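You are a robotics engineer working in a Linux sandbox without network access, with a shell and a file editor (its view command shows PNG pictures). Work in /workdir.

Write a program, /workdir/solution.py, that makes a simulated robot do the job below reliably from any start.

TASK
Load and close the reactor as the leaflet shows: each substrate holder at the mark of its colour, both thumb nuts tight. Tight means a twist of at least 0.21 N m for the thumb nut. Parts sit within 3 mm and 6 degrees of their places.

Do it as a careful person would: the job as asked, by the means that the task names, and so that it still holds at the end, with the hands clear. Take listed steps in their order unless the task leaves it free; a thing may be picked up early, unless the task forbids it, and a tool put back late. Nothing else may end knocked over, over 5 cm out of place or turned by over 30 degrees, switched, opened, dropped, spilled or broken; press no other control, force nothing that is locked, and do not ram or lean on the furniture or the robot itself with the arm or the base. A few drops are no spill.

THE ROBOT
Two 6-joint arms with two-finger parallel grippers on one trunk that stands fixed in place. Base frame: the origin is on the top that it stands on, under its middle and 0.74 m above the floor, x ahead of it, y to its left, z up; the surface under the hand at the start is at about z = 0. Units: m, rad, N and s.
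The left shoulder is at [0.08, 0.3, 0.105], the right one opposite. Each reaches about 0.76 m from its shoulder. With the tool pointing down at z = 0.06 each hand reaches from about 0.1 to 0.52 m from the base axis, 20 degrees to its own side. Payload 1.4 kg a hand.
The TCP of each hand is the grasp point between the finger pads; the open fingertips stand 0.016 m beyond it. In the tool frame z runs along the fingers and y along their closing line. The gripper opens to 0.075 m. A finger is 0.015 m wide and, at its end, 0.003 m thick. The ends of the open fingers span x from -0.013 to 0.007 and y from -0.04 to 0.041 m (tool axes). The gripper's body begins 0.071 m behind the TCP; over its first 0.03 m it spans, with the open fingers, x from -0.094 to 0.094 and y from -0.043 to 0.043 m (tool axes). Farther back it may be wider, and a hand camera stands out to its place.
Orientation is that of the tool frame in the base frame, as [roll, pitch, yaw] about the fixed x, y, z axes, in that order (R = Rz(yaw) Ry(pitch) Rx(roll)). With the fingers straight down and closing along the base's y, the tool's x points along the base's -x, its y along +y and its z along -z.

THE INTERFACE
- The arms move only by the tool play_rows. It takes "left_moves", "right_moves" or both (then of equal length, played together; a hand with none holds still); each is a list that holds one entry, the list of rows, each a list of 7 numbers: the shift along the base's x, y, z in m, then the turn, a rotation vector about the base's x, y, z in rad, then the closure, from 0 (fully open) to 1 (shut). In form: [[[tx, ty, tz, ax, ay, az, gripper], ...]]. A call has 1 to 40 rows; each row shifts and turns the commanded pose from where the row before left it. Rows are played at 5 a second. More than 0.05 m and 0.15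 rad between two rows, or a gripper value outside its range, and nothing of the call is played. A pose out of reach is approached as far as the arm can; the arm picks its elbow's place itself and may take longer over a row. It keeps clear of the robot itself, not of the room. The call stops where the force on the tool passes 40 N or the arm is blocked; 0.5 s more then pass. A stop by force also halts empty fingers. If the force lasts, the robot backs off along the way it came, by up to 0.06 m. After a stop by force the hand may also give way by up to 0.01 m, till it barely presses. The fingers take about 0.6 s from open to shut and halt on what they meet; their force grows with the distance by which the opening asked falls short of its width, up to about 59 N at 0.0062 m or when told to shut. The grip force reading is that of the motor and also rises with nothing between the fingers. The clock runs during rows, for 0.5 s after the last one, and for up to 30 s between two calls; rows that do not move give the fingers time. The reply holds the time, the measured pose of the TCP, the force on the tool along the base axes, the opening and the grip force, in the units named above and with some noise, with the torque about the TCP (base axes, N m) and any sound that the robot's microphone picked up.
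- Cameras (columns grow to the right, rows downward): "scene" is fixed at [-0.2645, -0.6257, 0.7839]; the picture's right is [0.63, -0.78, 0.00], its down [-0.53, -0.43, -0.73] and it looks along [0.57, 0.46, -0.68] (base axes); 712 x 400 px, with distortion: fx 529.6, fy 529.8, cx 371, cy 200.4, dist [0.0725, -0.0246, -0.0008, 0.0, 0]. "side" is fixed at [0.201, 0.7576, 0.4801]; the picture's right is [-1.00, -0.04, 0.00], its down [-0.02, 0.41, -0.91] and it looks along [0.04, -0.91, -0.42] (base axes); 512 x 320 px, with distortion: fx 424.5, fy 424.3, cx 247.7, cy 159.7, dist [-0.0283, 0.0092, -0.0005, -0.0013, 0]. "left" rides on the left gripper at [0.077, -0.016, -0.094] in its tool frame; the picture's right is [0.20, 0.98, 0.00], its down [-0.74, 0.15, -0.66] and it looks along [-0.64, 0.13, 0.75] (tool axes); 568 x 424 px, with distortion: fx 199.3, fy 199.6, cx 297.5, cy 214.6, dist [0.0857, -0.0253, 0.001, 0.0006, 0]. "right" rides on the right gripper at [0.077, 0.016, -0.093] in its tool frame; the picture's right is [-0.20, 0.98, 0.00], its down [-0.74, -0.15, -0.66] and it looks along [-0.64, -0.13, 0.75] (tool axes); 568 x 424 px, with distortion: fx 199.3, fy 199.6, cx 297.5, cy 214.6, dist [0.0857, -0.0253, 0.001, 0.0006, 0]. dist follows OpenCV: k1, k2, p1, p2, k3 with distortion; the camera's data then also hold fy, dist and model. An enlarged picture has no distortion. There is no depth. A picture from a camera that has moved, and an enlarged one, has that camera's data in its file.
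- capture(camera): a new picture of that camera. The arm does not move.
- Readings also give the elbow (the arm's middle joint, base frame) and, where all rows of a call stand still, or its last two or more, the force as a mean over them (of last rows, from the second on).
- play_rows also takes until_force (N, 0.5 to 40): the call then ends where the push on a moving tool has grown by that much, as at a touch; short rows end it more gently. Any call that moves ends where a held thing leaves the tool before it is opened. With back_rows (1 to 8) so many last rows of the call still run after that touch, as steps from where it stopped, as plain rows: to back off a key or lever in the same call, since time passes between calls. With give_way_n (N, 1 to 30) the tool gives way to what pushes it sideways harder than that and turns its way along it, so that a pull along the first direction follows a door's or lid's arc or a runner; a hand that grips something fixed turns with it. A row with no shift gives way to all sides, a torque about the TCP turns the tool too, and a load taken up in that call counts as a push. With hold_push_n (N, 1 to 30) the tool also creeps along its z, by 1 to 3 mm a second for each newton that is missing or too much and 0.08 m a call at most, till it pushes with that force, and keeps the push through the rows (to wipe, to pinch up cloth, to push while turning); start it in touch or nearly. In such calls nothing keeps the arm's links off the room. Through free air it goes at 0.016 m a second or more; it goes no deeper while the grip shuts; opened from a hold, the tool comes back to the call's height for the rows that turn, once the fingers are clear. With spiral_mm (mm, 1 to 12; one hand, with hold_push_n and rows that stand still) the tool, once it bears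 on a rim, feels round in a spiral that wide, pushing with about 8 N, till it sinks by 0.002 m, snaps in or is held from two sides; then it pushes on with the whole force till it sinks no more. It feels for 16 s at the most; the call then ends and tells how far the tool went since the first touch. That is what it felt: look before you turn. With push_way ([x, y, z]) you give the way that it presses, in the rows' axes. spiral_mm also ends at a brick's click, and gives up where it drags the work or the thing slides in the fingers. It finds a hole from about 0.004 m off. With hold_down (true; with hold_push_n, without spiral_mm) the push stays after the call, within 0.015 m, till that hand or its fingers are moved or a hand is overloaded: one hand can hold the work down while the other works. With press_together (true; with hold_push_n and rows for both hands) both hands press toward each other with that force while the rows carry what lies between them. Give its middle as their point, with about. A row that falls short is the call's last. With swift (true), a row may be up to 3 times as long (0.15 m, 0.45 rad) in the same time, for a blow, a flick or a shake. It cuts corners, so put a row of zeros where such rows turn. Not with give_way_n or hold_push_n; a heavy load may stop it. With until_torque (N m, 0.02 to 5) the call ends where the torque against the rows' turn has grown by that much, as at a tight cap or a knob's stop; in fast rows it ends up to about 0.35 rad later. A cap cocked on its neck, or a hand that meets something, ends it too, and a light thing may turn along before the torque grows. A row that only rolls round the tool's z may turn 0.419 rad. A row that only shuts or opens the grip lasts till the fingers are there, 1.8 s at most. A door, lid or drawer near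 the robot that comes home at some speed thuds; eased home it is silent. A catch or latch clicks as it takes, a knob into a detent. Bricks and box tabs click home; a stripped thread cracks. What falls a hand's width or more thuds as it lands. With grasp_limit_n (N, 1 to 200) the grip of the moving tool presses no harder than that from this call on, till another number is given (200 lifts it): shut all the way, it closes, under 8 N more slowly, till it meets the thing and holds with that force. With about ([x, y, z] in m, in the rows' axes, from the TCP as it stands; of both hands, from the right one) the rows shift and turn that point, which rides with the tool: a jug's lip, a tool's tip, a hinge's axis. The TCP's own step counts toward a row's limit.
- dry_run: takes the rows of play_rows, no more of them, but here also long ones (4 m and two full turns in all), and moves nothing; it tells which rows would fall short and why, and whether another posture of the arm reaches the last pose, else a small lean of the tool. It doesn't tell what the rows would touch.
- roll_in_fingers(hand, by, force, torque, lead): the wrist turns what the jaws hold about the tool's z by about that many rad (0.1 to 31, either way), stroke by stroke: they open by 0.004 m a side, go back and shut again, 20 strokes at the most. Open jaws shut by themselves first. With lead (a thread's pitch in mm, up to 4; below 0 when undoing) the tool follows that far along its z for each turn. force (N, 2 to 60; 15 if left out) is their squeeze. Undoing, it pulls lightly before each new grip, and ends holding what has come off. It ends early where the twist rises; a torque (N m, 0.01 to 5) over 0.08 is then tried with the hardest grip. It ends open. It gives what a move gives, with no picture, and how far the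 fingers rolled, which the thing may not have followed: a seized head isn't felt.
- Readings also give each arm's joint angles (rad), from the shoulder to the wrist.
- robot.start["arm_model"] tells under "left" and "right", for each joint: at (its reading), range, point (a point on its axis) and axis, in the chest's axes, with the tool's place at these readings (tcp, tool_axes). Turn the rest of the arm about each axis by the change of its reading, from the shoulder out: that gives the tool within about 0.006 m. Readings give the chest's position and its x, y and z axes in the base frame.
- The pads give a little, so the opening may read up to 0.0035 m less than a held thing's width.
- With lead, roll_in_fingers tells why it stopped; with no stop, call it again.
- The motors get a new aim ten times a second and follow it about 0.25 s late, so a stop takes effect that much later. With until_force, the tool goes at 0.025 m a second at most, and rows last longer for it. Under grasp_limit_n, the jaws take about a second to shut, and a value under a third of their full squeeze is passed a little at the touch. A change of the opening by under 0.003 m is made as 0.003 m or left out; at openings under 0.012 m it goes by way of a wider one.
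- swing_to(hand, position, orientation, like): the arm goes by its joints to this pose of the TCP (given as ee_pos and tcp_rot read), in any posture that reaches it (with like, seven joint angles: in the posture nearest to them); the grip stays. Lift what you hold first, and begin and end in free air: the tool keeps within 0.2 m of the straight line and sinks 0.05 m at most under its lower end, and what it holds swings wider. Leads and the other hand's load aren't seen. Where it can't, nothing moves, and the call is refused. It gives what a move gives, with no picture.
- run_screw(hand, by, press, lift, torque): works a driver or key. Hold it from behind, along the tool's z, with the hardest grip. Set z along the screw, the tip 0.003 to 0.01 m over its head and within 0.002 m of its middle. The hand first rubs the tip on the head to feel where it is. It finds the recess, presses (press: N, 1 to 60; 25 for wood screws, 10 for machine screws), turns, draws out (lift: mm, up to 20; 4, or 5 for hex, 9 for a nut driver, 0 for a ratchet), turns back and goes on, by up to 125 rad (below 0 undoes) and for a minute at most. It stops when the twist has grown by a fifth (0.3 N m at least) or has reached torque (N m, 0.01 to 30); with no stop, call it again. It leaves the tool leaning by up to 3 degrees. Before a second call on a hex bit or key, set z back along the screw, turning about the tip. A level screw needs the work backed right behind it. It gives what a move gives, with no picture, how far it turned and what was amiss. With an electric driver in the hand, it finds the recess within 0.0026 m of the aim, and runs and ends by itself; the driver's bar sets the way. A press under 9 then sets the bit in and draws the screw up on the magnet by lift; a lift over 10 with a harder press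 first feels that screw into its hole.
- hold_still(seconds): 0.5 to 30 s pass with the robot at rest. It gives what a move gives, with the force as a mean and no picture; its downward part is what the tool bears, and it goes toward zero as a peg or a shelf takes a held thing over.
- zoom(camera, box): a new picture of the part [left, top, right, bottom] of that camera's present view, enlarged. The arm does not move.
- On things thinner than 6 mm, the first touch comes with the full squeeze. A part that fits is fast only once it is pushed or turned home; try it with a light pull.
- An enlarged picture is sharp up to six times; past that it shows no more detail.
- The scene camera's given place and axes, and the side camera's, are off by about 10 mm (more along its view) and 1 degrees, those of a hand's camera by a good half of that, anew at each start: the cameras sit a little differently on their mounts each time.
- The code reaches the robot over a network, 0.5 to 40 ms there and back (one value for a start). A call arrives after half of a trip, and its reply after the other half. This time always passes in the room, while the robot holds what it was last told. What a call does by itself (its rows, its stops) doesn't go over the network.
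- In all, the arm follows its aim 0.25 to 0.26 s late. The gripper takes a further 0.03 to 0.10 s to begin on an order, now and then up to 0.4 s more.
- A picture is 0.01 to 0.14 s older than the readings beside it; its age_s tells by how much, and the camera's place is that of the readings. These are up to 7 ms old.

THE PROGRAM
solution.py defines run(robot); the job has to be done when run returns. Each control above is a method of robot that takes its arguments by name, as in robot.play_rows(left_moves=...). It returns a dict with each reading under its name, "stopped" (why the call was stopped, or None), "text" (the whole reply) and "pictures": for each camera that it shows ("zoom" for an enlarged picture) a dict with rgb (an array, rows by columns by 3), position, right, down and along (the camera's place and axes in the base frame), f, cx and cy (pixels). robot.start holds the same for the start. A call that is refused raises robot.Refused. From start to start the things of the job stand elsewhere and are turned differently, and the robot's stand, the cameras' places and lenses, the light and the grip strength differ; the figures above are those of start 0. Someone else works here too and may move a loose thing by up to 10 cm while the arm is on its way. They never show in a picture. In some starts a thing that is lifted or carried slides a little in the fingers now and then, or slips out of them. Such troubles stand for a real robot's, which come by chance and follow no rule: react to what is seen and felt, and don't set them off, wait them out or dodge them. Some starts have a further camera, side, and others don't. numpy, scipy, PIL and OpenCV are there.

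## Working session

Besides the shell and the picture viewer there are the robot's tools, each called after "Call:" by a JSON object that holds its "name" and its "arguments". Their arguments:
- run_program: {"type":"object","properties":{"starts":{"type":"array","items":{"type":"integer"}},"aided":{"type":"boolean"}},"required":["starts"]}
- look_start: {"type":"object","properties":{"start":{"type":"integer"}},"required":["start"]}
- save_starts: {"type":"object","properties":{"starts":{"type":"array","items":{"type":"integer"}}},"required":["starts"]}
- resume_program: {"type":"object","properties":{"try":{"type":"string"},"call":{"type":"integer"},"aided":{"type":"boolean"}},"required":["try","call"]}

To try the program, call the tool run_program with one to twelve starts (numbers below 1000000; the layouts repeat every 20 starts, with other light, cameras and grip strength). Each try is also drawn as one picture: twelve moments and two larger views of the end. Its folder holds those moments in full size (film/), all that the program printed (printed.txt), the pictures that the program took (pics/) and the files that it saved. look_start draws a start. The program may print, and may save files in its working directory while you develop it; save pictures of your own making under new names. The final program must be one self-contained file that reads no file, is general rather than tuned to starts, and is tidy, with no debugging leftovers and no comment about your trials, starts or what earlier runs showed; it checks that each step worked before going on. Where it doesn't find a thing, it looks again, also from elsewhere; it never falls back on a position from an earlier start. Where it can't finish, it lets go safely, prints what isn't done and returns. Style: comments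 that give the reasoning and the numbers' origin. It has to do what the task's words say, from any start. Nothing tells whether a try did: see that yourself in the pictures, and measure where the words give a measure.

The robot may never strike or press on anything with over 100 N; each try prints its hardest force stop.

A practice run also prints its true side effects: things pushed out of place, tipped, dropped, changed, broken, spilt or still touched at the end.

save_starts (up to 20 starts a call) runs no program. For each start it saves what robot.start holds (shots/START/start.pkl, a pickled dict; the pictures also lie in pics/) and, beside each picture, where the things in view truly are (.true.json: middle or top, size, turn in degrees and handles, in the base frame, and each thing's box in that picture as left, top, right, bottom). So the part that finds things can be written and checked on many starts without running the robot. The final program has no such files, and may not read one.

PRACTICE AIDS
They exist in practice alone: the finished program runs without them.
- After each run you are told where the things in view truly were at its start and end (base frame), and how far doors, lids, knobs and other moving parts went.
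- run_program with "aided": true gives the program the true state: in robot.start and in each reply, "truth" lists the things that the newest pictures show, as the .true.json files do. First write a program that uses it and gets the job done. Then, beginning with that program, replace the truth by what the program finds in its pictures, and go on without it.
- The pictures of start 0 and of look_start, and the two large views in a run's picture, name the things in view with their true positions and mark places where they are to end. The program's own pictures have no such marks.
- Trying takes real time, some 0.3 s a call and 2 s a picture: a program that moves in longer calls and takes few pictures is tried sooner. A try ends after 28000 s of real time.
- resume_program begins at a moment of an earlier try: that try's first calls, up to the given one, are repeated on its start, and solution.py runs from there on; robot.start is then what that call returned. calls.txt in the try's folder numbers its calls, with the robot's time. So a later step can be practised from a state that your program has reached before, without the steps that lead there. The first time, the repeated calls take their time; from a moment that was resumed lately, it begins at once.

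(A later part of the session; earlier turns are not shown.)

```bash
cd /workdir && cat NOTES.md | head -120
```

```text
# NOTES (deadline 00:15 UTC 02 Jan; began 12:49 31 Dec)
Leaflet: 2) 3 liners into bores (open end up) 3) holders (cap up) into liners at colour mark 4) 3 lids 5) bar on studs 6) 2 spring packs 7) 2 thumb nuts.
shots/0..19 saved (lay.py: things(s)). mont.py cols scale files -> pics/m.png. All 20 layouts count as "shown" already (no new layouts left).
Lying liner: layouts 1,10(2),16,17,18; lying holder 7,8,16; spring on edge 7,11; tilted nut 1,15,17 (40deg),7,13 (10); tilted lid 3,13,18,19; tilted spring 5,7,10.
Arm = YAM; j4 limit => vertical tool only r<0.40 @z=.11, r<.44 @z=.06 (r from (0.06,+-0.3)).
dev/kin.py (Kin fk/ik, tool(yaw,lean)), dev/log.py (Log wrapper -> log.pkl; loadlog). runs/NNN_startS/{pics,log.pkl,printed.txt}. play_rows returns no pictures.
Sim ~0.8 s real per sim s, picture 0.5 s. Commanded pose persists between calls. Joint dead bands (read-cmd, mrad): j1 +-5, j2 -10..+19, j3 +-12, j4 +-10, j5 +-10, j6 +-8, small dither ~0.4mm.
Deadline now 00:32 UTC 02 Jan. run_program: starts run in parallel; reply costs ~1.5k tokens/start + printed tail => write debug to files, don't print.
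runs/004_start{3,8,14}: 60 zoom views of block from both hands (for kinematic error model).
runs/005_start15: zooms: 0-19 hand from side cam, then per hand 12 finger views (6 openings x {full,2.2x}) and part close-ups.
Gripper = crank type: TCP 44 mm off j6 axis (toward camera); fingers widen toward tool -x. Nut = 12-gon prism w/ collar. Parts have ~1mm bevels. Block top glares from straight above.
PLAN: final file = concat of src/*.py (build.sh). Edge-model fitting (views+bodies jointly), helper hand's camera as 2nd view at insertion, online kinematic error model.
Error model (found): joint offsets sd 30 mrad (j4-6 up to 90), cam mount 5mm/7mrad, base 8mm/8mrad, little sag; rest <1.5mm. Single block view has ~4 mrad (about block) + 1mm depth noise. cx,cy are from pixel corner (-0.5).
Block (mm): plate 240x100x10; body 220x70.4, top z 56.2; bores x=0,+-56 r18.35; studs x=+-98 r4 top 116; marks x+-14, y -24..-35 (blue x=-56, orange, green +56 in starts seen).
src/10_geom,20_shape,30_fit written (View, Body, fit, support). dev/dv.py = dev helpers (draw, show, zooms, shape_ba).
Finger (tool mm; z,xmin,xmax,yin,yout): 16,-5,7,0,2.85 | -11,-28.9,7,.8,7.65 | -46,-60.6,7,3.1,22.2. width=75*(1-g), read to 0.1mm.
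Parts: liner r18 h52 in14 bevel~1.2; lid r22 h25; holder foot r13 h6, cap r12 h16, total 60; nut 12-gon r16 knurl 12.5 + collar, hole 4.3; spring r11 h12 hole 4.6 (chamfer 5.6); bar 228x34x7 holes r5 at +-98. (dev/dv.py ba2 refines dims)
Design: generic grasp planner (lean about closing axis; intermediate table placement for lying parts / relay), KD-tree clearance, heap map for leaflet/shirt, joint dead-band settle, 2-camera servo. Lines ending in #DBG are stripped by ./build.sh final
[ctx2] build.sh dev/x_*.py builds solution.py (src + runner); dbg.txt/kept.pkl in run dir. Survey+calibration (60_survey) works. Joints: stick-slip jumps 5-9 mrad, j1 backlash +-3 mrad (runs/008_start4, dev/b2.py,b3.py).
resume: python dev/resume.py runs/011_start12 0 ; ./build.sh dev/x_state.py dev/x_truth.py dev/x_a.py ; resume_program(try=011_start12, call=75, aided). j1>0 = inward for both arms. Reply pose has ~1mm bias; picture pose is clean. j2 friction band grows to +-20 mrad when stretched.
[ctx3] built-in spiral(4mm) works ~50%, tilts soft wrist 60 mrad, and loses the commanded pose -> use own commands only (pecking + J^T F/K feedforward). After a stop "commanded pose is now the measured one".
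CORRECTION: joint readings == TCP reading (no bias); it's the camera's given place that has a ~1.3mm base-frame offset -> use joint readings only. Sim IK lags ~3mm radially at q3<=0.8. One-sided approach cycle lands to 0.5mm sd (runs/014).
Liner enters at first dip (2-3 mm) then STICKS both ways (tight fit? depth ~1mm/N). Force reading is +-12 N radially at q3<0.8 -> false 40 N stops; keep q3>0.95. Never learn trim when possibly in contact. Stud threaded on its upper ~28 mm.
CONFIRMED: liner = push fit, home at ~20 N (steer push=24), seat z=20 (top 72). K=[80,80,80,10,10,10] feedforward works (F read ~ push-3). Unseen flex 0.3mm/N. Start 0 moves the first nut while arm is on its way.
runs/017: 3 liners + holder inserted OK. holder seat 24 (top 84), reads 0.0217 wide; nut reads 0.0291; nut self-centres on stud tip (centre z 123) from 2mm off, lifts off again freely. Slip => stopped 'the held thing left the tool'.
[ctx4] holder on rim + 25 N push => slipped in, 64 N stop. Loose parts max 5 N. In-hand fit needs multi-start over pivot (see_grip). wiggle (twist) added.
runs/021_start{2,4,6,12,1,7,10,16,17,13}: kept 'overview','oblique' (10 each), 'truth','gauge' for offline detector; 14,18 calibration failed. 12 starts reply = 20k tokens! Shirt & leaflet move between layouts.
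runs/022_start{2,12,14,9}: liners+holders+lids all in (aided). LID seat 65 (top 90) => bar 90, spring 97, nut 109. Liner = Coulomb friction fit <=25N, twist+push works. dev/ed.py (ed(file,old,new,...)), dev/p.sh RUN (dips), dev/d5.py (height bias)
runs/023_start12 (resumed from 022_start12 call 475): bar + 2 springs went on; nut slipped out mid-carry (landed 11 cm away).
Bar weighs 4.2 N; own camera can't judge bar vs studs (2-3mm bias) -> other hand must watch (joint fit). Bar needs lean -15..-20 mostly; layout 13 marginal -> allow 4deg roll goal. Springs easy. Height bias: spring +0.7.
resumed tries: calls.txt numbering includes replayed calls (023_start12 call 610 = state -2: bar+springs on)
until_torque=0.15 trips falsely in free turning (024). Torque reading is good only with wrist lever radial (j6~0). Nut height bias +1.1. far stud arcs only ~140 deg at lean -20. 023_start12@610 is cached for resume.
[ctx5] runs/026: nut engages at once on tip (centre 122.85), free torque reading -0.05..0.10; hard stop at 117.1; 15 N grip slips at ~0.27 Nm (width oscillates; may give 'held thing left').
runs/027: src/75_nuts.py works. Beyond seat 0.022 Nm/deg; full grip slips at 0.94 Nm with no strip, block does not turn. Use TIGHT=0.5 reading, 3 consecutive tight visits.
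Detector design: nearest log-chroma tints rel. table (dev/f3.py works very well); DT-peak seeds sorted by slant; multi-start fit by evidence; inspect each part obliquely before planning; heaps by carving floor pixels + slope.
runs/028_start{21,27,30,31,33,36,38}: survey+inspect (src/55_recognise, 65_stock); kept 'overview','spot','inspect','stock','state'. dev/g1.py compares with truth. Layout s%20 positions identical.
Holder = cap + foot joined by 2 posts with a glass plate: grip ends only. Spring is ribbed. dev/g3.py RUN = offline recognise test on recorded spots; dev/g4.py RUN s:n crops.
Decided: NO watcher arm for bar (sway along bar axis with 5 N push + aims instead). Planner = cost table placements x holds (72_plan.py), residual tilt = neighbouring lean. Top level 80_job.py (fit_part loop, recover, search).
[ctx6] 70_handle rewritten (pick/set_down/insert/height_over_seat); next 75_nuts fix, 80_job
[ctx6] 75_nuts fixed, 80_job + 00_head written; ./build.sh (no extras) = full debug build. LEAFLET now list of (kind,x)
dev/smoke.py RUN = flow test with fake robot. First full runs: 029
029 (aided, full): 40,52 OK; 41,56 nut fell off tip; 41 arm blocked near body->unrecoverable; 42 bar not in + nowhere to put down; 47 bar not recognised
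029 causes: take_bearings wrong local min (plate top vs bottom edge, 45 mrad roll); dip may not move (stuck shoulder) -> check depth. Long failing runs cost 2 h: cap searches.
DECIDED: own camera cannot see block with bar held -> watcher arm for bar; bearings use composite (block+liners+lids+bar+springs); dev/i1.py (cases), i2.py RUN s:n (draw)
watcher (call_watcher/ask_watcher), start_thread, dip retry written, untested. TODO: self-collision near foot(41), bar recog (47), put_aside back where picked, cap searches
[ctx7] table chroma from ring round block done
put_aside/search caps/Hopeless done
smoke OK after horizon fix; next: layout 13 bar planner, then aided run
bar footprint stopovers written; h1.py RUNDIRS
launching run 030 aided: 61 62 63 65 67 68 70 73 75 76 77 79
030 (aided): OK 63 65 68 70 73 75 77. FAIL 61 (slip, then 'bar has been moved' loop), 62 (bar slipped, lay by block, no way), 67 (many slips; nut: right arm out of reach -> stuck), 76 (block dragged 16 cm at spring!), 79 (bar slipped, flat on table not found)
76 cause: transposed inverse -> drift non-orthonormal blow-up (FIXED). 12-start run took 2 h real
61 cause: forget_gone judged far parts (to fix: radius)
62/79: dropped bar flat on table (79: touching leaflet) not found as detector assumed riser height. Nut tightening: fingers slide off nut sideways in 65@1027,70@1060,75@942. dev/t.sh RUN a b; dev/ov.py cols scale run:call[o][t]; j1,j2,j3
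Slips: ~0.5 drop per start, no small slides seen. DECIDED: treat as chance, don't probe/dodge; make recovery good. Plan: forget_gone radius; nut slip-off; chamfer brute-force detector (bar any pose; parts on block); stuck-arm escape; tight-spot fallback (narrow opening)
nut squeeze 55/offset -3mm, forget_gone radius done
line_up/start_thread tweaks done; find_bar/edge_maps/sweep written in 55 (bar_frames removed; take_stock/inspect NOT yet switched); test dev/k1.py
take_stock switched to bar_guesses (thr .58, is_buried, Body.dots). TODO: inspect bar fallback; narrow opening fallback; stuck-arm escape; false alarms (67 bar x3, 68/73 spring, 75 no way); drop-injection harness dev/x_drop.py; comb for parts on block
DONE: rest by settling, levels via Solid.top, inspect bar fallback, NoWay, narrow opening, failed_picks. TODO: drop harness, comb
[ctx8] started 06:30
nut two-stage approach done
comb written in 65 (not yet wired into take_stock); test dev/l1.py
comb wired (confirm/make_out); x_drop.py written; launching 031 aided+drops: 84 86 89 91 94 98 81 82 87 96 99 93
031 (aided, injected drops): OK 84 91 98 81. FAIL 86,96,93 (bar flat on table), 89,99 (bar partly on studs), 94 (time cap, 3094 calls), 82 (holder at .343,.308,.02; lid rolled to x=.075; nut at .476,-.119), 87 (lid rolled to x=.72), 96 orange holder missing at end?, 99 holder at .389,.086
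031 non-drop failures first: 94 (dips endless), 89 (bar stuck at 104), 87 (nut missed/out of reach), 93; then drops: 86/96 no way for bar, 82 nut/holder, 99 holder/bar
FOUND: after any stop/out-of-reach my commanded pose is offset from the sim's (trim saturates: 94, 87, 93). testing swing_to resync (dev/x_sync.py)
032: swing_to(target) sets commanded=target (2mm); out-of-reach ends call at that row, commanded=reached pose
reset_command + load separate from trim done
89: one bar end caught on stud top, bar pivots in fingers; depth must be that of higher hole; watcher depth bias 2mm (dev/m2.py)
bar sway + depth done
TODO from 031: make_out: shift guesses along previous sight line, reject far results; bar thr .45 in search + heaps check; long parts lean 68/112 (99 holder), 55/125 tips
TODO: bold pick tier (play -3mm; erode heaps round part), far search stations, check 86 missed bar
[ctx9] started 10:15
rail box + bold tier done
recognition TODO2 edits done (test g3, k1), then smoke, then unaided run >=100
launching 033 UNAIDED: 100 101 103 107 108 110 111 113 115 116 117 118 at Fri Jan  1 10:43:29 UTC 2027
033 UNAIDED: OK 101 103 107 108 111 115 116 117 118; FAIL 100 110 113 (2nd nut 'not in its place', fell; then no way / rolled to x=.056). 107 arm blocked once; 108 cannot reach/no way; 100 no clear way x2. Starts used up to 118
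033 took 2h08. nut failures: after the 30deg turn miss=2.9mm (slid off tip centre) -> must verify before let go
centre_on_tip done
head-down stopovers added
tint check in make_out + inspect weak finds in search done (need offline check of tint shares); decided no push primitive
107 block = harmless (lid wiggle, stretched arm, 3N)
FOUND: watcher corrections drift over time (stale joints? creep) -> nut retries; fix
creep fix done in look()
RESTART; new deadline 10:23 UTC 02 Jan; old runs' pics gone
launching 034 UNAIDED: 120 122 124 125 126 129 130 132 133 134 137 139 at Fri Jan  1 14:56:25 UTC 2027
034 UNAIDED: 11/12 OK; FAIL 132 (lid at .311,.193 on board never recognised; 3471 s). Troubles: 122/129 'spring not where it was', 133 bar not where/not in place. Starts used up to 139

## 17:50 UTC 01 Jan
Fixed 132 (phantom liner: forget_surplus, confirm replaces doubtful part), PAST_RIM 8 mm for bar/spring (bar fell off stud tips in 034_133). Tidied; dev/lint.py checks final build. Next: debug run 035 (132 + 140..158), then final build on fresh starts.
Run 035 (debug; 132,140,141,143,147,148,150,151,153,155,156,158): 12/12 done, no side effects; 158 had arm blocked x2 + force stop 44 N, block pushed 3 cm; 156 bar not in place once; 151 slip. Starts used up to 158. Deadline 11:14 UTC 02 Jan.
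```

```bash
cd /workdir && cat src/70_handle.py
```

```text
# ---------------------------------------------------------------------------------------------
# Picking up and putting down
# ---------------------------------------------------------------------------------------------

# A part counts as past the rim once it seems to be this far in. The height of one that merely
# rests on the studs' tips can be misjudged by 5 mm.
PAST_RIM = {LINER: 3 * MM, HOLDER: 3 * MM, LID: 3 * MM, BAR: 8 * MM, SPRING: 8 * MM, NUT: 3 * MM}


class Handler(Planner):
    def over(self, room, tool, least):
        """Joint angles above the pose, high enough to travel from, or else as clear as can be."""
        postures = [room.arm.within_reach(shifted(tool, UP * least))]
        with contextlib.suppress(Trouble):
            for height in np.arange(least + 0.01, 0.2, 0.01):
                postures.append(room.arm.within_reach(shifted(tool, UP * height)))
        return postures[np.minimum(room.arm_gap(np.array(postures)), 0.012).argmax()]

    def rise(self, arm, least=0.03):
        arm.glide(arm.tool_at(self.over(self.room(arm), arm.tool, least)), 8 * MM)

    def lift(self, arm):
        """Raise the held part. One that does not come even half the way is caught, and is let go of."""
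        part, height = arm.held, arm.tool[2, 3]
        self.rise(arm)
        if arm.tool[2, 3] - height < 0.015:
            arm.reset_command()
            self.let_go(arm, ROOM_TO_LET_GO)
            raise Trouble(f'the {part.name} is caught')

    def approach(self, arm, tool, opening):
        """Bring the empty hand over the pose."""
        self.park(self.other(arm))
        room = self.room(arm)
        arm.closure = 1 - opening / FULL_OPENING
        room.go_to_first([self.over(room, tool, 0.04)])

    def pick(self, arm, part, hold, opening):
        """Come down on the part in two stages, looking before each, and grip it."""
        kind, tool = part.kind, part.frame @ hold
        deeper = 1.5 * MM * min(sum(norm((tool - failed)[:3, 3]) < 0.02 for failed in self.failed_picks), 2)
        self.failed_picks.append(tool)
        self.approach(arm, part.frame @ hold, opening)
        for gone in self.forget_gone(sort_pixels(arm.look(part.corners, 0.09)), part.at, 0.1):
            raise Trouble(f'the {gone.name} has been moved')
        fingers = apply(part.frame @ hold, hand_shape(opening).corners)
        height = part.corners[:, 2].max() - fingers[:, 2].min() + 5 * MM
        for doubt, above, tolerance in ((8 * MM, height, 2.5 * MM), (2 * MM, 0.0, 1.5 * MM)):
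            view = arm.look(part.corners, 0.02)
            before = part.frame  #DBG
            share = refit([view], part, leeway([doubt, doubt, 1 * MM], [0.005, 0.005, 0.02]), 5 * MM,
                          [view.hand] + self.bodies([part]), good=0.9)
            dbg('pick', part.name, share, step_between(before, part.frame) * 1e3)  #DBG
            keep('pick', (kind.name, part.frame))  #DBG
            if share < 0.55:
                raise Trouble(f'the {part.name} does not lie as it did')
            tool = part.frame @ hold @ pose(at=UP * deeper)
            between_fingers = UP - tool[2, 1] * tool[:3, 1]
            arm.settle(shifted(tool, between_fingers * above / between_fingers[2]), tolerance)
        arm.set_fingers(0)
        if not kind.fills(arm.opening):
            arm.set_fingers(opening)
            raise Trouble(f'the fingers have missed the {part.name}')
        self.failed_picks.pop()
        # The pads centre the part between them and turn it square.
        grip = inverse(arm.tool) @ part.frame
        dbg('gripped', arm.opening, step_between(inverse(hold), grip) * 1e3)  #DBG
        arm.grip = pose(turn_onto((grip @ hold)[:3, 1], EY) @ grip[:3, :3], grip[:3, 3] * [1, 0, 1])
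        arm.held, part.taken_from = part, part.frame

    def let_go(self, arm, room):
        part, arm.held = arm.held, None
        part.frame = arm.tool @ arm.grip
        arm.set_fingers(part.kind.width + room)
        self.rise(arm)

    def set_down(self, arm, frame):
        """Carry the held part to the frame and leave it there."""
        part, room = arm.held, self.room(arm)
        tool = self.landing(arm, frame)
        self.lift(arm)
        room.go_to_first([self.over(room, tool, 0.03)])
        with contextlib.suppress(Trouble):
            self.see_grip(arm, arm.look(apply(arm.tool @ arm.grip, part.shape.corners), 0.015), anew=True)
        tool = self.landing(arm, frame)
        arm.settle(shifted(tool, 8 * MM * UP), 3 * MM)
        arm.glide(shifted(tool, -2.5 * MM * UP), 3 * MM, in_touch=True)
        arm.relax()
        self.let_go(arm, ROOM_TO_PICK)
        part.frame = pose(frame[:3, :3], np.append(part.at[:2], frame[2, 3]))

    def take_bearings(self, arm, points):
        """Correct the hand's pose by where the block shows, with the parts that sit snugly in it.
        Returns a close view of the points."""
        snug = [part for part in self.parts if part.place is not None and part.kind not in (HOLDER, NUT)]
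        block = joined([self.block] + snug)
        wide, close = arm.look(block.corners, 0.01), arm.look(points, 0.012)
        others = [each.hand() for each in self.arms] + self.bodies([self.block] + snug)
        others += [Body(each.held.shape, each.tool @ each.grip) for each in self.arms if each.held]
        fresh = np.array_equal(arm.drift, np.eye(4))
        share = refit([wide, close], block, leeway(4 * MM, 0.015), 5 * MM, others, good=0.9 if fresh else 0.75)
        dbg('bearings', arm.name, share, step_between(self.block.frame, block.frame) * 1e3)  #DBG
        if share < 0.5:
            raise Trouble('the block is not where it was')
        correction = self.block.frame @ inverse(block.frame)
        arm.drift = correction @ arm.drift
        for thing in (close, close.hand):
            thing.frame = correction @ thing.frame
        close.correction = correction  #DBG
        return close

    def see_grip(self, arm, view, anew):
        """Find how the part sits in the fingers: it can pivot about their closing line, and slide."""
        part, tool = arm.held, view.hand.frame
        expected, others = tool @ arm.grip, [view.hand] + self.bodies()
        pads = tool @ pose(at=(0, 0, FINGERTIP - part.kind.bite / 2))
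        loose = leeway([3 * MM, 0.5 * MM, 2 * MM], [0.01, 0.1, 0.02], tool[:3, :3])
        # One picture tells distance poorly, so once that is known it is left alone if possible.
        line = np.append(unit(expected[:3, 3] - view.at), [0, 0, 0])
        searches = [(loose + np.outer(line, line) / (0.2 * MM) ** 2, (-1, 0, 1), [(0, 0)]),
                    (loose, (-7, -5, -3, -2, -1, 0, 1, 2, 3, 5, 7),
                     [(0, 0), (0, 2), (0, 4), (0, 7), (-2, 0), (2, 0), (-4, 0), (4, 0)])]
        best = (-1.0, None)
        for weight, pivots, slides in searches[anew:]:  # pivots in steps of 2 degrees, slides in mm
            for pivot, (aside, out) in itertools.product(pivots, slides):
                part.frame = pads @ pose(rot(EY * 0.035 * pivot), (aside * MM, 0, out * MM)) @ inverse(pads) @ expected
                fit([view], [part], {part: weight}, COARSE_TO_FINE[-3:], others)
                step = step_between(expected, part.frame)
                # Rims lie close together and are easily mixed up: in doubt the part has not moved.
                score = support(view, part, others, 0.3 * MM)[0] - min(norm(step[3:]) + 10 * norm(step[:3]), 0.1)
                best = max(best, (score, part.frame), key=lambda found: found[0])
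            if best[0] > 0.65:
                break
        dbg('grip', best[0], step_between(arm.grip, inverse(tool) @ best[1]) * 1e3)  #DBG
        if best[0] < 0.3:
            raise Trouble(f'it does not show how the {part.name} is held')
        part.frame = best[1]
        arm.grip = inverse(tool) @ part.frame

    def call_watcher(self, arm):
        """Have the other hand look at the held part from the side, if it can get there."""
        watcher, corners = self.other(arm), apply(arm.tool @ arm.grip, arm.held.shape.corners)
        unsure = (self.block.frame[:3, 0] if arm.held.kind is BAR
                  else unit((arm.tool @ arm.mount)[:3, 3] - corners.mean(0)))
        for slants in ((45 * DEG, 75 * DEG), (30 * DEG, 60 * DEG)):
            with contextlib.suppress(NoWay):
                self.face(watcher, corners, (0.2, 0.38), slants, lambda sights: 0.7 * (sights @ unsure) ** 2,
                          [arm.hand()])
                self.take_bearings(watcher, corners - 0.02 * UP)
                return

    def ask_watcher(self, arm):
        """Correct the hand's pose by where the other hand sees the held part: above all along the
        line of sight of its own camera, and for the bar in every way."""
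        part, before = arm.held, arm.held.frame
        view = self.other(arm).look(part.corners, 0.02)
        own_sight = turn_onto(UP, (arm.tool @ arm.mount)[:3, 3] - part.at)
        loose = leeway(4 * MM, 0.02) if part.kind is BAR else leeway([1 * MM, 1 * MM, 3 * MM], 0.005, own_sight)
        share = refit([view], part, loose, 5 * MM if part.kind is BAR else 2 * MM,
                      [view.hand, arm.hand()] + self.bodies(), good=0.9, across=view.frame[:3, :3])
        dbg('watch', share, step_between(before, part.frame) * 1e3, 'from', unit(view.at - part.at), norm(view.at - part.at))  #DBG
        keep('watch', (part.kind.name, part.frame, self.block.frame, arm.hand().frame, before))  #DBG
        if share > 0.55:
            arm.drift = part.frame @ inverse(before) @ arm.drift
        return share > 0.55

    def sight(self, arm, anew=False):
        """See where the hand is over the block, and how the part sits in the fingers."""
        kind, corners = arm.held.kind, apply(arm.tool @ arm.grip, arm.held.shape.corners)
        if kind is BAR:  # it hides the block from the hand that holds it
            view = arm.look(corners, 0.012)
        else:
            view = self.take_bearings(arm, np.vstack([corners, corners - 0.02 * UP]))
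        self.see_grip(arm, view, anew)
        if kind is not BAR: keep('sight', (kind.name, inverse(view.correction) @ arm.held.frame, inverse(view.correction) @ self.block.frame))  #DBG
        for _ in range(3):
            if self.other(arm).parked or self.ask_watcher(arm):
                return
            self.call_watcher(arm)
            arm.held.frame = arm.tool @ arm.grip
        self.park(self.other(arm))

    def bring(self, arm, hold, x, most=math.inf):
        """Bring the held part to just over its place. Returns the posture's cost, which has to be under most."""
        self.park(self.other(arm))
        kind, room = arm.held.kind, self.room(arm)
        tools, costs = seating_costs(room, kind, self.seat(kind, x), hold)
        dbg('bring', costs.min(), most)  #DBG
        if costs.min() >= most:
            raise Trouble(f'the {arm.held.name} cannot be put in as it is held')
        tool, depth = tools[costs.argmin()], kind.entry - kind.seat
        self.lift(arm)
        room.go_to_first([self.over(room, tool, depth + 0.02)])
        arm.glide(shifted(tool, UP * (depth + 10 * MM)))
        self.sight(arm, anew=True)
        return costs.min()

    def misalignment(self, arm, x):
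        """The middle of the held part's underside, and the step that would take it to where it
        begins to enter."""
        part, block = arm.held, self.block
        part.frame = arm.tool @ arm.grip
        axis = part.axis * np.sign(part.axis[2])
        foot = part.at - part.kind.half * axis
        if part.kind is BAR:
            turn = min((step_between(part.frame, frame)[3:] for frame in around(block.frame, BAR)), key=norm)
        else:
            turn = rotvec(turn_onto(axis, block.axis))
        miss = np.append(apply(block.frame, (x, 0, part.kind.entry)) - foot, turn)
        dbg(' miss', miss * 1e3, [(t['centre'], t['tilt']) for t in self.robot.last.get('truth') or [] if 'centre' in t and norm(t['centre'] - part.at) < 0.012])  #DBG
        return foot, miss

    def depth(self, kind, miss):
        """How far a part has entered; of the bar, the end that is behind."""
        return miss[2] - (kind is BAR) * STUDS[1] * abs(miss[3:] @ self.block.frame[:3, 1])

    def line_up(self, arm, x, aim):
        """Hover about 6 mm up, so that a dip would land the part at aim from its place."""
        for tolerance in np.linspace(0.5, 1.2, 16) * MM:
            foot, miss = self.misalignment(arm, x)
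            height, way = -miss[2], arm.dip_way(foot)
            landing = miss + aim - height * way
            off = norm(landing[:2]) + abs(landing[5]) * STUDS[1]
            if not 3 * MM < height < 10 * MM or off > 4 * MM or norm(landing[3:5]) > 0.03:
                arm.shift(foot, miss + aim - 6 * MM * way)
                self.sight(arm)
            elif off > tolerance:
                dbg('NUDGE', landing * 1e3)  #DBG
                arm.nudge(foot, landing, arm.held.kind is BAR)
            else:
                break

    def press_home(self, arm, x):
        """Lower the part; wherever it sticks, work it to and fro and push a little harder.
        Tells whether it got past the rim."""
        kind, push, before, step = arm.held.kind, 0, 0.0, 7 * MM
        limit = {LINER: 25, LID: 25, BAR: 3}.get(kind, 5)  # liners and lids are push fits, which take up to 25 N
        for _ in range(20):
            self.sight(arm)
            foot, miss = self.misalignment(arm, x)
            depth, left = self.depth(kind, miss), kind.entry - kind.seat - miss[2]
            stuck = depth - before < 0.6 * step
            if left < 3 * MM and push >= min(limit, 10) and depth - before < 1.5 * MM:
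                break
            if stuck and depth < PAST_RIM[kind] and (push >= min(limit, 10) or norm(miss[:2]) > 1.8 * MM):
                return False
            if left < -4 * MM or depth - before < 1 * MM and push >= limit:
                break
            push = min(push + 5 * (stuck or left < 3 * MM and push < 10), limit)
            dbg('PUSH', push)  #DBG
            before, step = depth, np.clip(left, 2 * MM, 8 * MM if push else 14 * MM)
            miss[:2] *= depth < 5 * MM or not (push or kind is BAR)  # from then on the bore or stud guides it
            miss[2] = -step if depth > 3 * MM else -4 * MM
            if not push:
                arm.shift(foot, miss, in_touch=True)
            elif kind is BAR:
                arm.wiggle(foot, miss, push, sway=3 * MM if depth < 3 * MM else 1 * MM)
            else:
                arm.wiggle(foot, miss, push, twist=0.15)
        arm.relax()
        self.sight(arm)
        return depth > PAST_RIM[kind]

    def start_thread(self, arm, x):
        """Press the nut lightly onto the stud's tip, where it centres itself, and turn it so that
        the thread catches. Tells whether it got there."""
        for depth in (0.8 * MM, 0, -1 * MM):  # once it has been pressed, the height seen matters less
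            self.sight(arm)
            foot, miss = self.misalignment(arm, x)
            if norm(miss[:2]) > 2.2 * MM:
                break
            on_tip = miss[2] > depth and norm(miss[:2]) < 1.3 * MM
            miss[2], miss[5] = min(miss[2] - 2 * MM, 0), -NUT.turns[1] * on_tip
            arm.shift(foot, miss, push=3)
            if on_tip:
                return self.centre_on_tip(arm, x)
        return False

    def centre_on_tip(self, arm, x):
        """A nut that has not caught can wander as it is turned, and from over 2 mm off the stud's
        middle it topples when it is let go. Tells whether it is safely within that."""
        for allowed in np.array([1.4, 1.5, 1.7, 2.0]) * MM:
            arm.relax()
            self.sight(arm)
            foot, miss = self.misalignment(arm, x)
            if not allowed < norm(miss[:2]) < 4 * MM:
                return norm(miss[:2]) <= allowed
            arm.shift(foot, miss * [1, 1, 0, 0, 0, 0], push=3)
        return False

    def dip_in(self, arm, x):
        """Line the held part up and dip it in. If it lands on the rim, lift it and aim a little aside.
        The other hand watches from then on, and from the start at the studs, which are hard to see."""
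        kind, aim = arm.held.kind, np.zeros(6)
        for attempt in range(7):
            if attempt in (2, 4) or attempt == 0 and kind.entry == STUD_TOP:
                self.call_watcher(arm)
                self.sight(arm)
            self.line_up(arm, x, aim)
            foot, miss = self.misalignment(arm, x)
            above = arm.tool
            dbg('DIP', attempt)  #DBG
            arm.dip(foot, -miss[2], 4 * MM if kind is NUT else 7 * MM)
            if self.start_thread(arm, x) if kind is NUT else self.press_home(arm, x):
                return
            arm.glide(above, in_touch=True)
            self.sight(arm)
            aim[:3] = 0.6 * MM * math.sqrt(attempt) * rot(UP * 2.4 * attempt)[0]  # a sunflower spiral
        raise Trouble(f'the {arm.held.name} does not go in')

    def is_partly_in(self, arm, x):
        kind, miss = arm.held.kind, self.misalignment(arm, x)[1]
        return norm(miss[:2]) < 5 * MM and self.depth(kind, miss) > PAST_RIM[kind] and norm(miss[3:]) < 10 * DEG

    def is_on_tip(self, arm, x):
        """Whether the hand holds a nut on its stud's tip, where its thread may have caught."""
        miss = self.misalignment(arm, x)[1]
        return arm.held.kind is NUT and norm(miss[:2]) < 2.2 * MM and miss[2] > -1.5 * MM

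    def insert(self, arm, hold, x):
        """Put the part that has just been gripped in its place, and let go of it."""
        if self.is_partly_in(arm, x):
            self.press_home(arm, x)
        else:
            cost = self.bring(arm, hold, x)
            slid = step_between(inverse(hold), arm.grip)
            if norm(slid[:3]) > 6 * MM or norm(slid[3:]) > 6 * DEG:
                self.bring(arm, inverse(arm.grip), x, cost + 1.5 * REGRIP)  # or else it is better taken anew
            self.dip_in(arm, x)
        self.let_go(arm, ROOM_TO_PICK if arm.held.kind is NUT else ROOM_TO_LET_GO)

    def height_on_axis(self, view, part, seat, expected):
        """The height of the part's underside if the view shows it on the vertical through its seat."""
        kind, others, best = part.kind, [arm.hand() for arm in self.arms] + self.bodies([part]), (0.5, math.inf)
        heights = np.arange(min(kind.seat, NUT_DOWN), kind.entry + MM, 1.5 * MM)
        for height, turn in itertools.product([expected, *heights], (0, 10, 20) if kind is NUT else (0,)):
            guess = Part(kind, seat @ pose(rot(UP * turn * DEG), UP * (height - kind.seat)))
            fit([view], [guess], {guess: leeway([0.3 * MM, 0.3 * MM, 2 * MM], [0.01, 0.01, 0.1])},
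                COARSE_TO_FINE[-4:], others)
            share, length = support(view, guess, others)
            seen = guess.at[2] - kind.half
            score = share * min(length / 25, 1) - min(20 * abs(seen - expected), 0.1)
            if score > best[0]: self.seat_guess = guess.frame  #DBG
            best = max(best, (score, seen))
        dbg('SEAT', part.name, best[0], (best[1] - expected) * 1e3, step_between(seat, getattr(self, 'seat_guess', seat)) * 1e3)  #DBG
        keep('seat', (kind.name, inverse(view.correction) @ getattr(self, 'seat_guess', seat), inverse(view.correction) @ self.block.frame))  #DBG
        return best[1]

    def check_place(self, arm, part, x, expected):
        """See whether the part is at x with its underside at the expected height; in doubt, also
        from elsewhere. One that stands proud of its seat still counts as loose."""
        kind, seat, seen = part.kind, self.seat(part.kind, x), []
        corners = apply(seat, kind.shape.corners)
        span = np.vstack([corners, corners + UP * (kind.entry - kind.seat)])
        span = span[span[:, 2] > BLOCK_TOP]
        part.frame = shifted(seat, UP * (expected - kind.seat))
        arm = arm if self.other(arm).parked else self.other(arm)  # a watching hand sees it better
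        while len(seen) < 3 and all(abs(height - expected) > 2.5 * MM for height in seen):
            if seen:
                last = unit((arm.tool @ arm.mount)[:3, 3] - part.at)
                self.face(arm, span, (0.17, 0.3), (25 * DEG, 55 * DEG), lambda sights: sights @ last,
                          self.bodies([part, self.block]))
            seen.append(self.height_on_axis(self.take_bearings(arm, span), part, seat, expected))
        height = expected if abs(seen[-1] - expected) <= 2.5 * MM else np.median(seen)
        if height == math.inf:
            self.forget(part)
            raise Trouble(f'the {part.name} is not in its place')
        part.frame = shifted(seat, UP * (height - kind.seat))
        part.place = x if height <= kind.seat else None
```

```bash
cd /workdir && cat src/75_nuts.py src/80_job.py
```

```text
# ---------------------------------------------------------------------------------------------
# Screwing the nuts down
# ---------------------------------------------------------------------------------------------

PITCH = 1.25 * MM / (2 * math.pi)  # M8, per radian
NUT_OPENING = 46 * MM
# The task asks for 0.21 N m; the joints' friction adds up to 0.15 N m to the reading.
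TIGHT = 0.45
# The pads slip on the knurl at about 0.012 N m for each newton, so this grip cannot overdo it.
NUT_SQUEEZE = 55
NUT_ON_PADS = -3 * MM  # under load the knurl tends to roll off the pads' front edge


class Fitter(Handler):
    def plan_strokes(self, nut):
        """The arm with the longest clockwise stroke on the nut, its tool pose at the start of that
        stroke (from the nut's middle), and the stroke's angle."""
        best, notch = (0.0, None), 5 * DEG
        for arm in self.arms:
            room = self.room(arm, [nut], alone=True)
            for lean in np.arange(-45, 46, 5) * DEG:
                holds = turns_about(2, np.zeros(3), -np.arange(0, 4 * math.pi, notch)) @ grasp(NUT, lean, NUT_ON_PADS)
                tools = pose(at=nut.at) @ holds
                joints = arm.joints_for(tools)
                good = (arm.linkage.spare(joints) > 0.07) & (joints[:, 2] > 0.95)
                good[good] = room.arm_gap(joints[good], with_fingers=False) > 8 * MM
                good[good] = room.gap(spread(tools[good], hand_shape(NUT_OPENING).skin)) > 4 * MM
                first = 0
                for last in range(len(good)):
                    first = first if good[last] else last + 1
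                    stroke = (last - first) * notch
                    score = stroke * math.cos(1.5 * lean)
                    best = max(best, (score, arm, holds[min(first, last)], stroke), key=lambda way: way[0])
        if best[0] < 20 * DEG:
            raise Trouble('no arm can turn the thumb nut')
        dbg('ARC', best[1].name, best[3] / DEG, angle_between(best[2][:3, 2], -UP) / DEG)  #DBG
        return best[1:]

    def screw(self, nut):
        """Run the nut down to its spring pack or, once it is there, give it up to two thirds of a turn.
        Tells whether it got tight."""
        arm, hold, stroke = self.plan_strokes(nut)
        lowest = min(NUT_DOWN, nut.at[2] - NUT.half - 0.8 * MM)

        def turn(start, end, gripping):
            angles = np.linspace(start, end, math.ceil(abs(end - start) / 0.125) + 1)[1:]
            tools = turns_about(2, nut.at, -angles) @ pose(at=nut.at) @ hold
            tools[:, 2, 3] -= gripping * PITCH * (angles - start)
            # A light push helps the thread to catch.
            arm.steer(arm.joints_for(tools), gripping, 3 * (gripping and to_go(NUT_DOWN) > 7 * math.pi))
            nut.frame = moved(nut.frame, -gripping * (end - start) * np.append(PITCH * UP, UP))

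        def to_go(height):
            return (nut.at[2] - NUT.half - height) / PITCH

        self.approach(arm, pose(at=nut.at) @ hold, NUT_OPENING)
        self.take_bearings(arm, nut.corners)
        arm.settle(pose(at=nut.at + UP * (NUT.bite + 5 * MM)) @ hold, 2.5 * MM)
        arm.settle(pose(at=nut.at) @ hold, 1.5 * MM)
        angle, twist = 0.0, 0.0
        while twist < TIGHT and to_go(lowest) > 0:
            if angle:
                turn(angle, 0, False)
            angle = 0.0
            arm.set_fingers(0, NUT_SQUEEZE)
            if not NUT.fills(arm.opening):
                raise Trouble('the fingers have missed the thumb nut')
            while twist < TIGHT and to_go(lowest) > 0 and angle < stroke - DEG:
                # The twist can only be read at rest, so the last 0.8 mm are made in small steps.
                step = min(max(to_go(NUT_DOWN + 0.8 * MM), 4 * DEG if twist > 0.2 else 10 * DEG), stroke - angle)
                turn(angle, angle + step, True)
                angle, twist = angle + step, arm.torque[2]
                dbg('TQ', round(twist * 100), arm.force.round(), round(arm.opening * 1e4), round(angle / DEG), round(nut.at[2] * 1e3, 2))  #DBG
            arm.set_fingers(NUT_OPENING)
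        self.rise(arm)
        self.check_place(arm, nut, nut.place, nut.at[2] - NUT.half)
        if twist >= TIGHT and to_go(NUT_DOWN + 1.5 * MM) > 0:
            raise Trouble('the thumb nut binds before it is down')
        return twist >= TIGHT


# ---------------------------------------------------------------------------------------------
# The job
# ---------------------------------------------------------------------------------------------

PATIENCE = 14  # moves and mishaps allowed for each of the leaflet's steps


class Hopeless(Exception):
    """The job cannot be finished."""


class Job(Fitter):
    def __init__(self, robot):
        super().__init__(robot)
        self.in_work = None  # the part last taken in hand, and its place
        # Tightening one nut eases the other, so the nuts take turns until three in a row are tight.
        self.turns_at_nuts, self.tight_in_a_row = 0, 0

    def undone(self):
        fitted = {(part.kind, part.place) for part in self.parts}
        return [step for step in LEAFLET if step not in fitted]

    def next_part(self, kind, x):
        """The part to put in at x. Near and upright ones go first, which makes room for the awkward ones."""
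        for searched in range(3):
            if searched:
                self.sought_in_vain.clear()
                self.search()
            parts = [part for part in self.loose_parts(kind) if part.colour == self.colour_for(kind, x)]
            if parts:
                return min(parts, key=lambda part: norm(part.at - self.seat(kind, x)[:3, 3]) - 0.3 * part.axis[2])
        raise Hopeless(f'a {kind.name} is nowhere to be seen')

    def move_part(self, kind, x):
        """Take a part of the kind to its place, or one stopover nearer to it."""
        part = self.next_part(kind, x)
        if norm((part.at - self.seat(kind, x)[:3, 3])[:2]) > MM:
            self.inspect(part)
        arm, hold, opening, stopover = self.plan(part, x)
        self.pick(arm, part, hold, opening)
        self.in_work = part, x
        if stopover is None:
            self.insert(arm, hold, x)
            self.check_place(arm, part, x, kind.seat)
        else:
            self.set_down(arm, stopover)
        if kind is NUT and part.place is not None:
            self.screw(part)  # on the stud's tip it is easily knocked off

    def tighten(self):
        x = STUDS[self.turns_at_nuts % 2]
        nut = next(part for part in self.parts if (part.kind, part.place) == (NUT, x))
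        self.in_work = nut, x
        self.tight_in_a_row = self.tight_in_a_row + 1 if self.screw(nut) else 0
        self.turns_at_nuts += 1

    def advance(self):
        """Do the next thing that is to be done."""
        if not self.colours:
            self.calibrate()
        elif not self.surveyed:
            self.survey()
        elif self.undone():
            self.move_part(*self.undone()[0])
        else:
            self.tighten()
        self.in_work = None
        snapshot(self)  #DBG

    def put_aside(self, arm):
        """Set the held part down at the nearest free place, upright if the grip allows.
        The bar is best put back on its strips of wood."""
        frames = sorted((way[0] for way in self.stopovers(arm.held)),
                        key=lambda frame: norm(frame[:3, 3] - arm.tool[:3, 3]) - frame[2, 2])
        frames.insert(0 if arm.held.kind is BAR else len(frames), arm.held.taken_from)
        for frame in frames:
            with contextlib.suppress(Trouble):
                self.landing(arm, frame)
                break
        else:
            raise Trouble(f'there is nowhere to put the {arm.held.name} down')
        self.set_down(arm, frame)

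    def free_hands(self):
        """Leave whatever is in the fingers where it is safe, and get clear of things."""
        for arm in self.arms:
            arm.relax()
            if arm.held and not arm.held.kind.fills(arm.opening):  # it has slipped out
                arm.held.frame = arm.tool @ arm.grip
                self.forget(arm.held)
                arm.held = None
            if arm.held and (self.is_partly_in(arm, self.in_work[1]) or self.is_on_tip(arm, self.in_work[1])):
                self.let_go(arm, ROOM_TO_LET_GO)
            elif arm.held:
                self.put_aside(arm)
            elif arm.closure == 1:
                arm.set_fingers(max(arm.opening + ROOM_TO_LET_GO, 0.03))
            if self.room(arm).arm_gap(arm.joints) < 0.01:
                with contextlib.suppress(Trouble):  # a detour may still lead away from here
                    self.rise(arm)

    def recover(self):
        """After a mishap: free the hands, and look how things stand now."""
        self.free_hands()
        if self.in_work:
            part, x = self.in_work
            arm = self.check_block()
            self.in_work = None
            if norm((part.at - self.seat(part.kind, x)[:3, 3])[:2]) < 0.02:  # it may have got home all the same
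                self.parts += [part] * (part not in self.parts)
                self.check_place(arm, part, x, part.kind.seat if part.place is None else part.at[2] - part.kind.half)
        if self.surveyed:
            self.search()

    def work(self):
        tries, upset = collections.Counter(), False
        while self.undone() or self.tight_in_a_row < 3:
            stage = self.surveyed, len(self.undone())
            tries[stage] += 1
            if tries[stage] > PATIENCE:
                raise Hopeless('the same step has failed too often')
            if _clock[1] > 3300: raise Hopeless('time cap')  #DBG
            try:
                if upset:
                    self.recover()
                self.advance()
                upset = False
            except (Trouble, self.robot.Refused, np.linalg.LinAlgError) as trouble:
                print(f'Looking again: {trouble}.')
                dbg('TROUBLE', trouble, '>'.join(f.name for f in __import__('traceback').extract_tb(trouble.__traceback__)))  #DBG
                upset = True

    def finish(self):
        """Draw both hands back, and tell how far the job has got."""
        for _ in range(3):
            with contextlib.suppress(Trouble, self.robot.Refused):
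                self.free_hands()
                for arm in self.arms:
                    self.park(arm)
                break
        undone = collections.Counter(kind.name for kind, _ in self.undone())
        for name, count in undone.items():
            print(f'Not done: {count} x {name} not in place.')
        if self.tight_in_a_row < 3:
            print('Not done: the thumb nuts are not tight.')
        elif not undone:
            print('The reactor is loaded and closed.')


def run(robot):
    robot = Log(robot)  #DBG
    job = Job(robot)
    try:
        for arm in job.arms:  # up and back from the parts, before anything is known of them
            with contextlib.suppress(Halted):
                arm.follow([np.append(-0.25, PARKED[1:])])
        job.work()
    except Hopeless as reason:
        print(f'Giving up: {reason}.')
    finally:
        job.finish()
```

```bash
cd /workdir && grep -n "TROUBLE" -B3 -A6 runs/035_start158/dbg.txt | cut -c1-200 | head -80; cat dev/t.sh
```

```text
259-[266 472s] inspected liner [191.71 109.57  26.03] [0. 0. 1.] 0.9608
260-[266 472s] plan liner right cost 0.2893 end 0 lean 0 None
261-[269 484s] gone [('liner', array([0.19, 0.11, 0.03]))]
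262:[269 484s] TROUBLE the liner has been moved work>advance>move_part>pick
263-[270 486s]   steer 2 left [-4.  0.  2.  0.  0.  0.] [-0.66  0.52 -0.55] trim [-3. -3.  0.  2. -2.  0.] F [ 0.  -0.2  1.3] [-0.03  0.01 -0.04]
264-[271 488s]   steer 2 left [ 3.  2. -1.  5.  3.  1.] [-1.14 -0.68 -0.73] trim [-2. -3. -0. -1. -4. -4.] F [0.2 1.6 0.2] [-0.04 -0.01  0.  ]
265-[275 496s] found liner [185.34 177.18  24.56] [ 0.01 -0.    1.  ] 0.9444
266-[277 501s]   drop 2.223 [-0.31  0.35  0.  ]
267-[277 501s] inspected liner [182.01 176.7   26.05] [0. 0. 1.] 0.9011
268-[277 501s] plan liner right cost 3.105 end 0 lean -25 None
--
925-[781 1251s] RESET right
926-[782 1252s] REPLY swing_to None ['stops so far: 1']
927-[782 1252s]   reset done [  0.   5. -12.   5.   0.   0.]
928:[782 1252s] TROUBLE the right arm stopped: stopped in row 5 (right hand): the arm was blocked; the commanded pose is now the measured one work>advance>move_part>insert>dip_in>start_thread>centre_o
929-[783 1253s] REPLY play_rows None ['stops so far: 1']
930-[783 1253s]   steer 2 left [ 4. -5.  0. -2.  5. -2.] [-0.04 -0.17  1.49] trim [ 1.  9. -4. -1.  3.  6.] F [-0.9 -1.4 -0.8] [-0.04 -0.03  0.01]
931-[784 1255s] REPLY play_rows None ['stops so far: 1']
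932-[784 1255s]   steer 2 left [ 0. -5.  9. -4.  0.  0.] [-0.39 -0.38  0.  ] trim [0. 0. 0. 0. 0. 0.] F [1.  1.5 2.7] [ 0.02 -0.07  0.03]
933-[784 1255s]  miss [-0.91 -0.66  0.02 -1.94  2.89  0.  ] []
934-[785 1257s] REPLY play_rows None ['stops so far: 1']
--
948-[792 1270s] RESET right
949-[793 1271s] REPLY swing_to None ['stops so far: 2, the hardest at 44 N']
950-[793 1271s]   reset done [ 2.  0.  5. -3. -1. -1.]
951:[793 1271s] TROUBLE the right arm stopped: stopped in row 21 (right hand): the force on the tool passed its limit at 44 N (the readings are from after the stop); the commanded pose is now the meas
952-[794 1273s] REPLY play_rows None ['stops so far: 2, the hardest at 44 N']
953-[794 1273s]   steer 2 left [ 2. -6.  2. -2.  0.  0.] [-0.59 -0.18  0.99] trim [ 1.  9. -4. -1.  3.  6.] F [-0.7  1.6 -1.2] [-0.01 -0.01  0.  ]
954-[795 1274s] REPLY play_rows None ['stops so far: 2, the hardest at 44 N']
955-[795 1274s]   steer 2 left [ 2.  2. -2.  1.  1.  0.] [-0.43  0.75 -0.33] trim [0. 0. 0. 0. 0. 0.] F [ 0.1 -0.6 -0.9] [0.11 0.07 0.04]
956-[795 1274s]  miss [-33.26 -21.23   1.99  19.83 279.17  -0.  ] []
957-[796 1277s] REPLY play_rows None ['stops so far: 2, the hardest at 44 N']
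--
960-[797 1280s] RESET right
961-[798 1280s] REPLY swing_to None ['stops so far: 3, the hardest at 44 N']
962-[798 1280s]   reset done [ 2.  0.  0. -1.  1. -2.]
963:[798 1280s] TROUBLE the right arm stopped: stopped in row 9 (right hand): the arm was blocked; the commanded pose is now the measured one work>recover>free_hands>put_aside>set_down>go_to_first>fol
964-[799 1282s] REPLY play_rows None ['stops so far: 3, the hardest at 44 N']
965-[799 1282s]   steer 2 left [0. 0. 0. 0. 0. 0.] [0. 0. 0.] trim [ 1.  9. -4. -1.  3.  6.] F [-0.5 -0.4  0.4] [0.01 0.   0.01]
966-[800 1283s] REPLY play_rows None ['stops so far: 3, the hardest at 44 N']
967-[800 1283s]   steer 2 left [0. 0. 0. 0. 2. 0.] [ 0.22 -0.24  0.06] trim [0. 0. 0. 0. 0. 0.] F [-0.2 -0.2  1.4] [ 0.14  0.16 -0.01]
968-[800 1283s]  miss [-32.53 -21.76   2.55  26.59 250.34   0.  ] []
969-[801 1286s] REPLY play_rows None ['stops so far: 3, the hardest at 44 N']
--
1353-[994 1655s] RESET right
1354-[995 1656s] REPLY swing_to None ['stops so far: 3, the hardest at 44 N']
1355-[995 1656s]   reset done [-2.   -2.    0.    0.    2.    2.51]
1356:[995 1656s] TROUBLE the right arm stopped: out of reach work>advance>move_part>insert>let_go>rise>glide>steer>play
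1357-[996 1657s] REPLY play_rows None ['stops so far: 3, the hardest at 44 N']
1358-[996 1657s]   steer 2 left [ 0.  0. -4.  0. -2.  0.] [ 0.32 -0.73  1.69] trim [ -0.   6.  11. -12.  10.   3.] F [ 0.3  0.5 -0.2] [ 0.    0.01 -0.03]
1359-[997 1659s] REPLY play_rows None ['stops so far: 3, the hardest at 44 N']
1360-[997 1659s]   steer 2 left [0. 0. 0. 0. 0. 0.] [0. 0. 0.] trim [0. 0. 0. 0. 0. 0.] F [-0.7  0.3  0.2] [-0.01  0.   -0.01]
1361-[998 1661s] REPLY play_rows None ['stops so far: 3, the hardest at 44 N']
1362-[998 1661s]   steer 7 left [ 5.89 -8.28  2.11  1.32 -2.37  2.11] [-2.2   0.48  1.41] trim [ 4. -6.  1.  1. -2.  1.] F [-0.2  0.4  0.1] [-0.04  0.   -0.04]
#!/bin/bash
# t.sh RUN_startS from to [pattern]
awk -v a=$2 -v b=$3 '{n=substr($1,2)+0} n>=a && n<=b' /workdir/runs/$1/dbg.txt | grep -E "${4:-plan|TROUBLE|found|gone|inspected|pick|gripped|SEAT}" | sed 's/; the commanded pose is now the measured one//g; s/work>advance>//; s/  */ /g; s/array//g; s/\.[0-9][0-9]\?\([] ]\)/&/g' | cut -c1-${W:-170}
```

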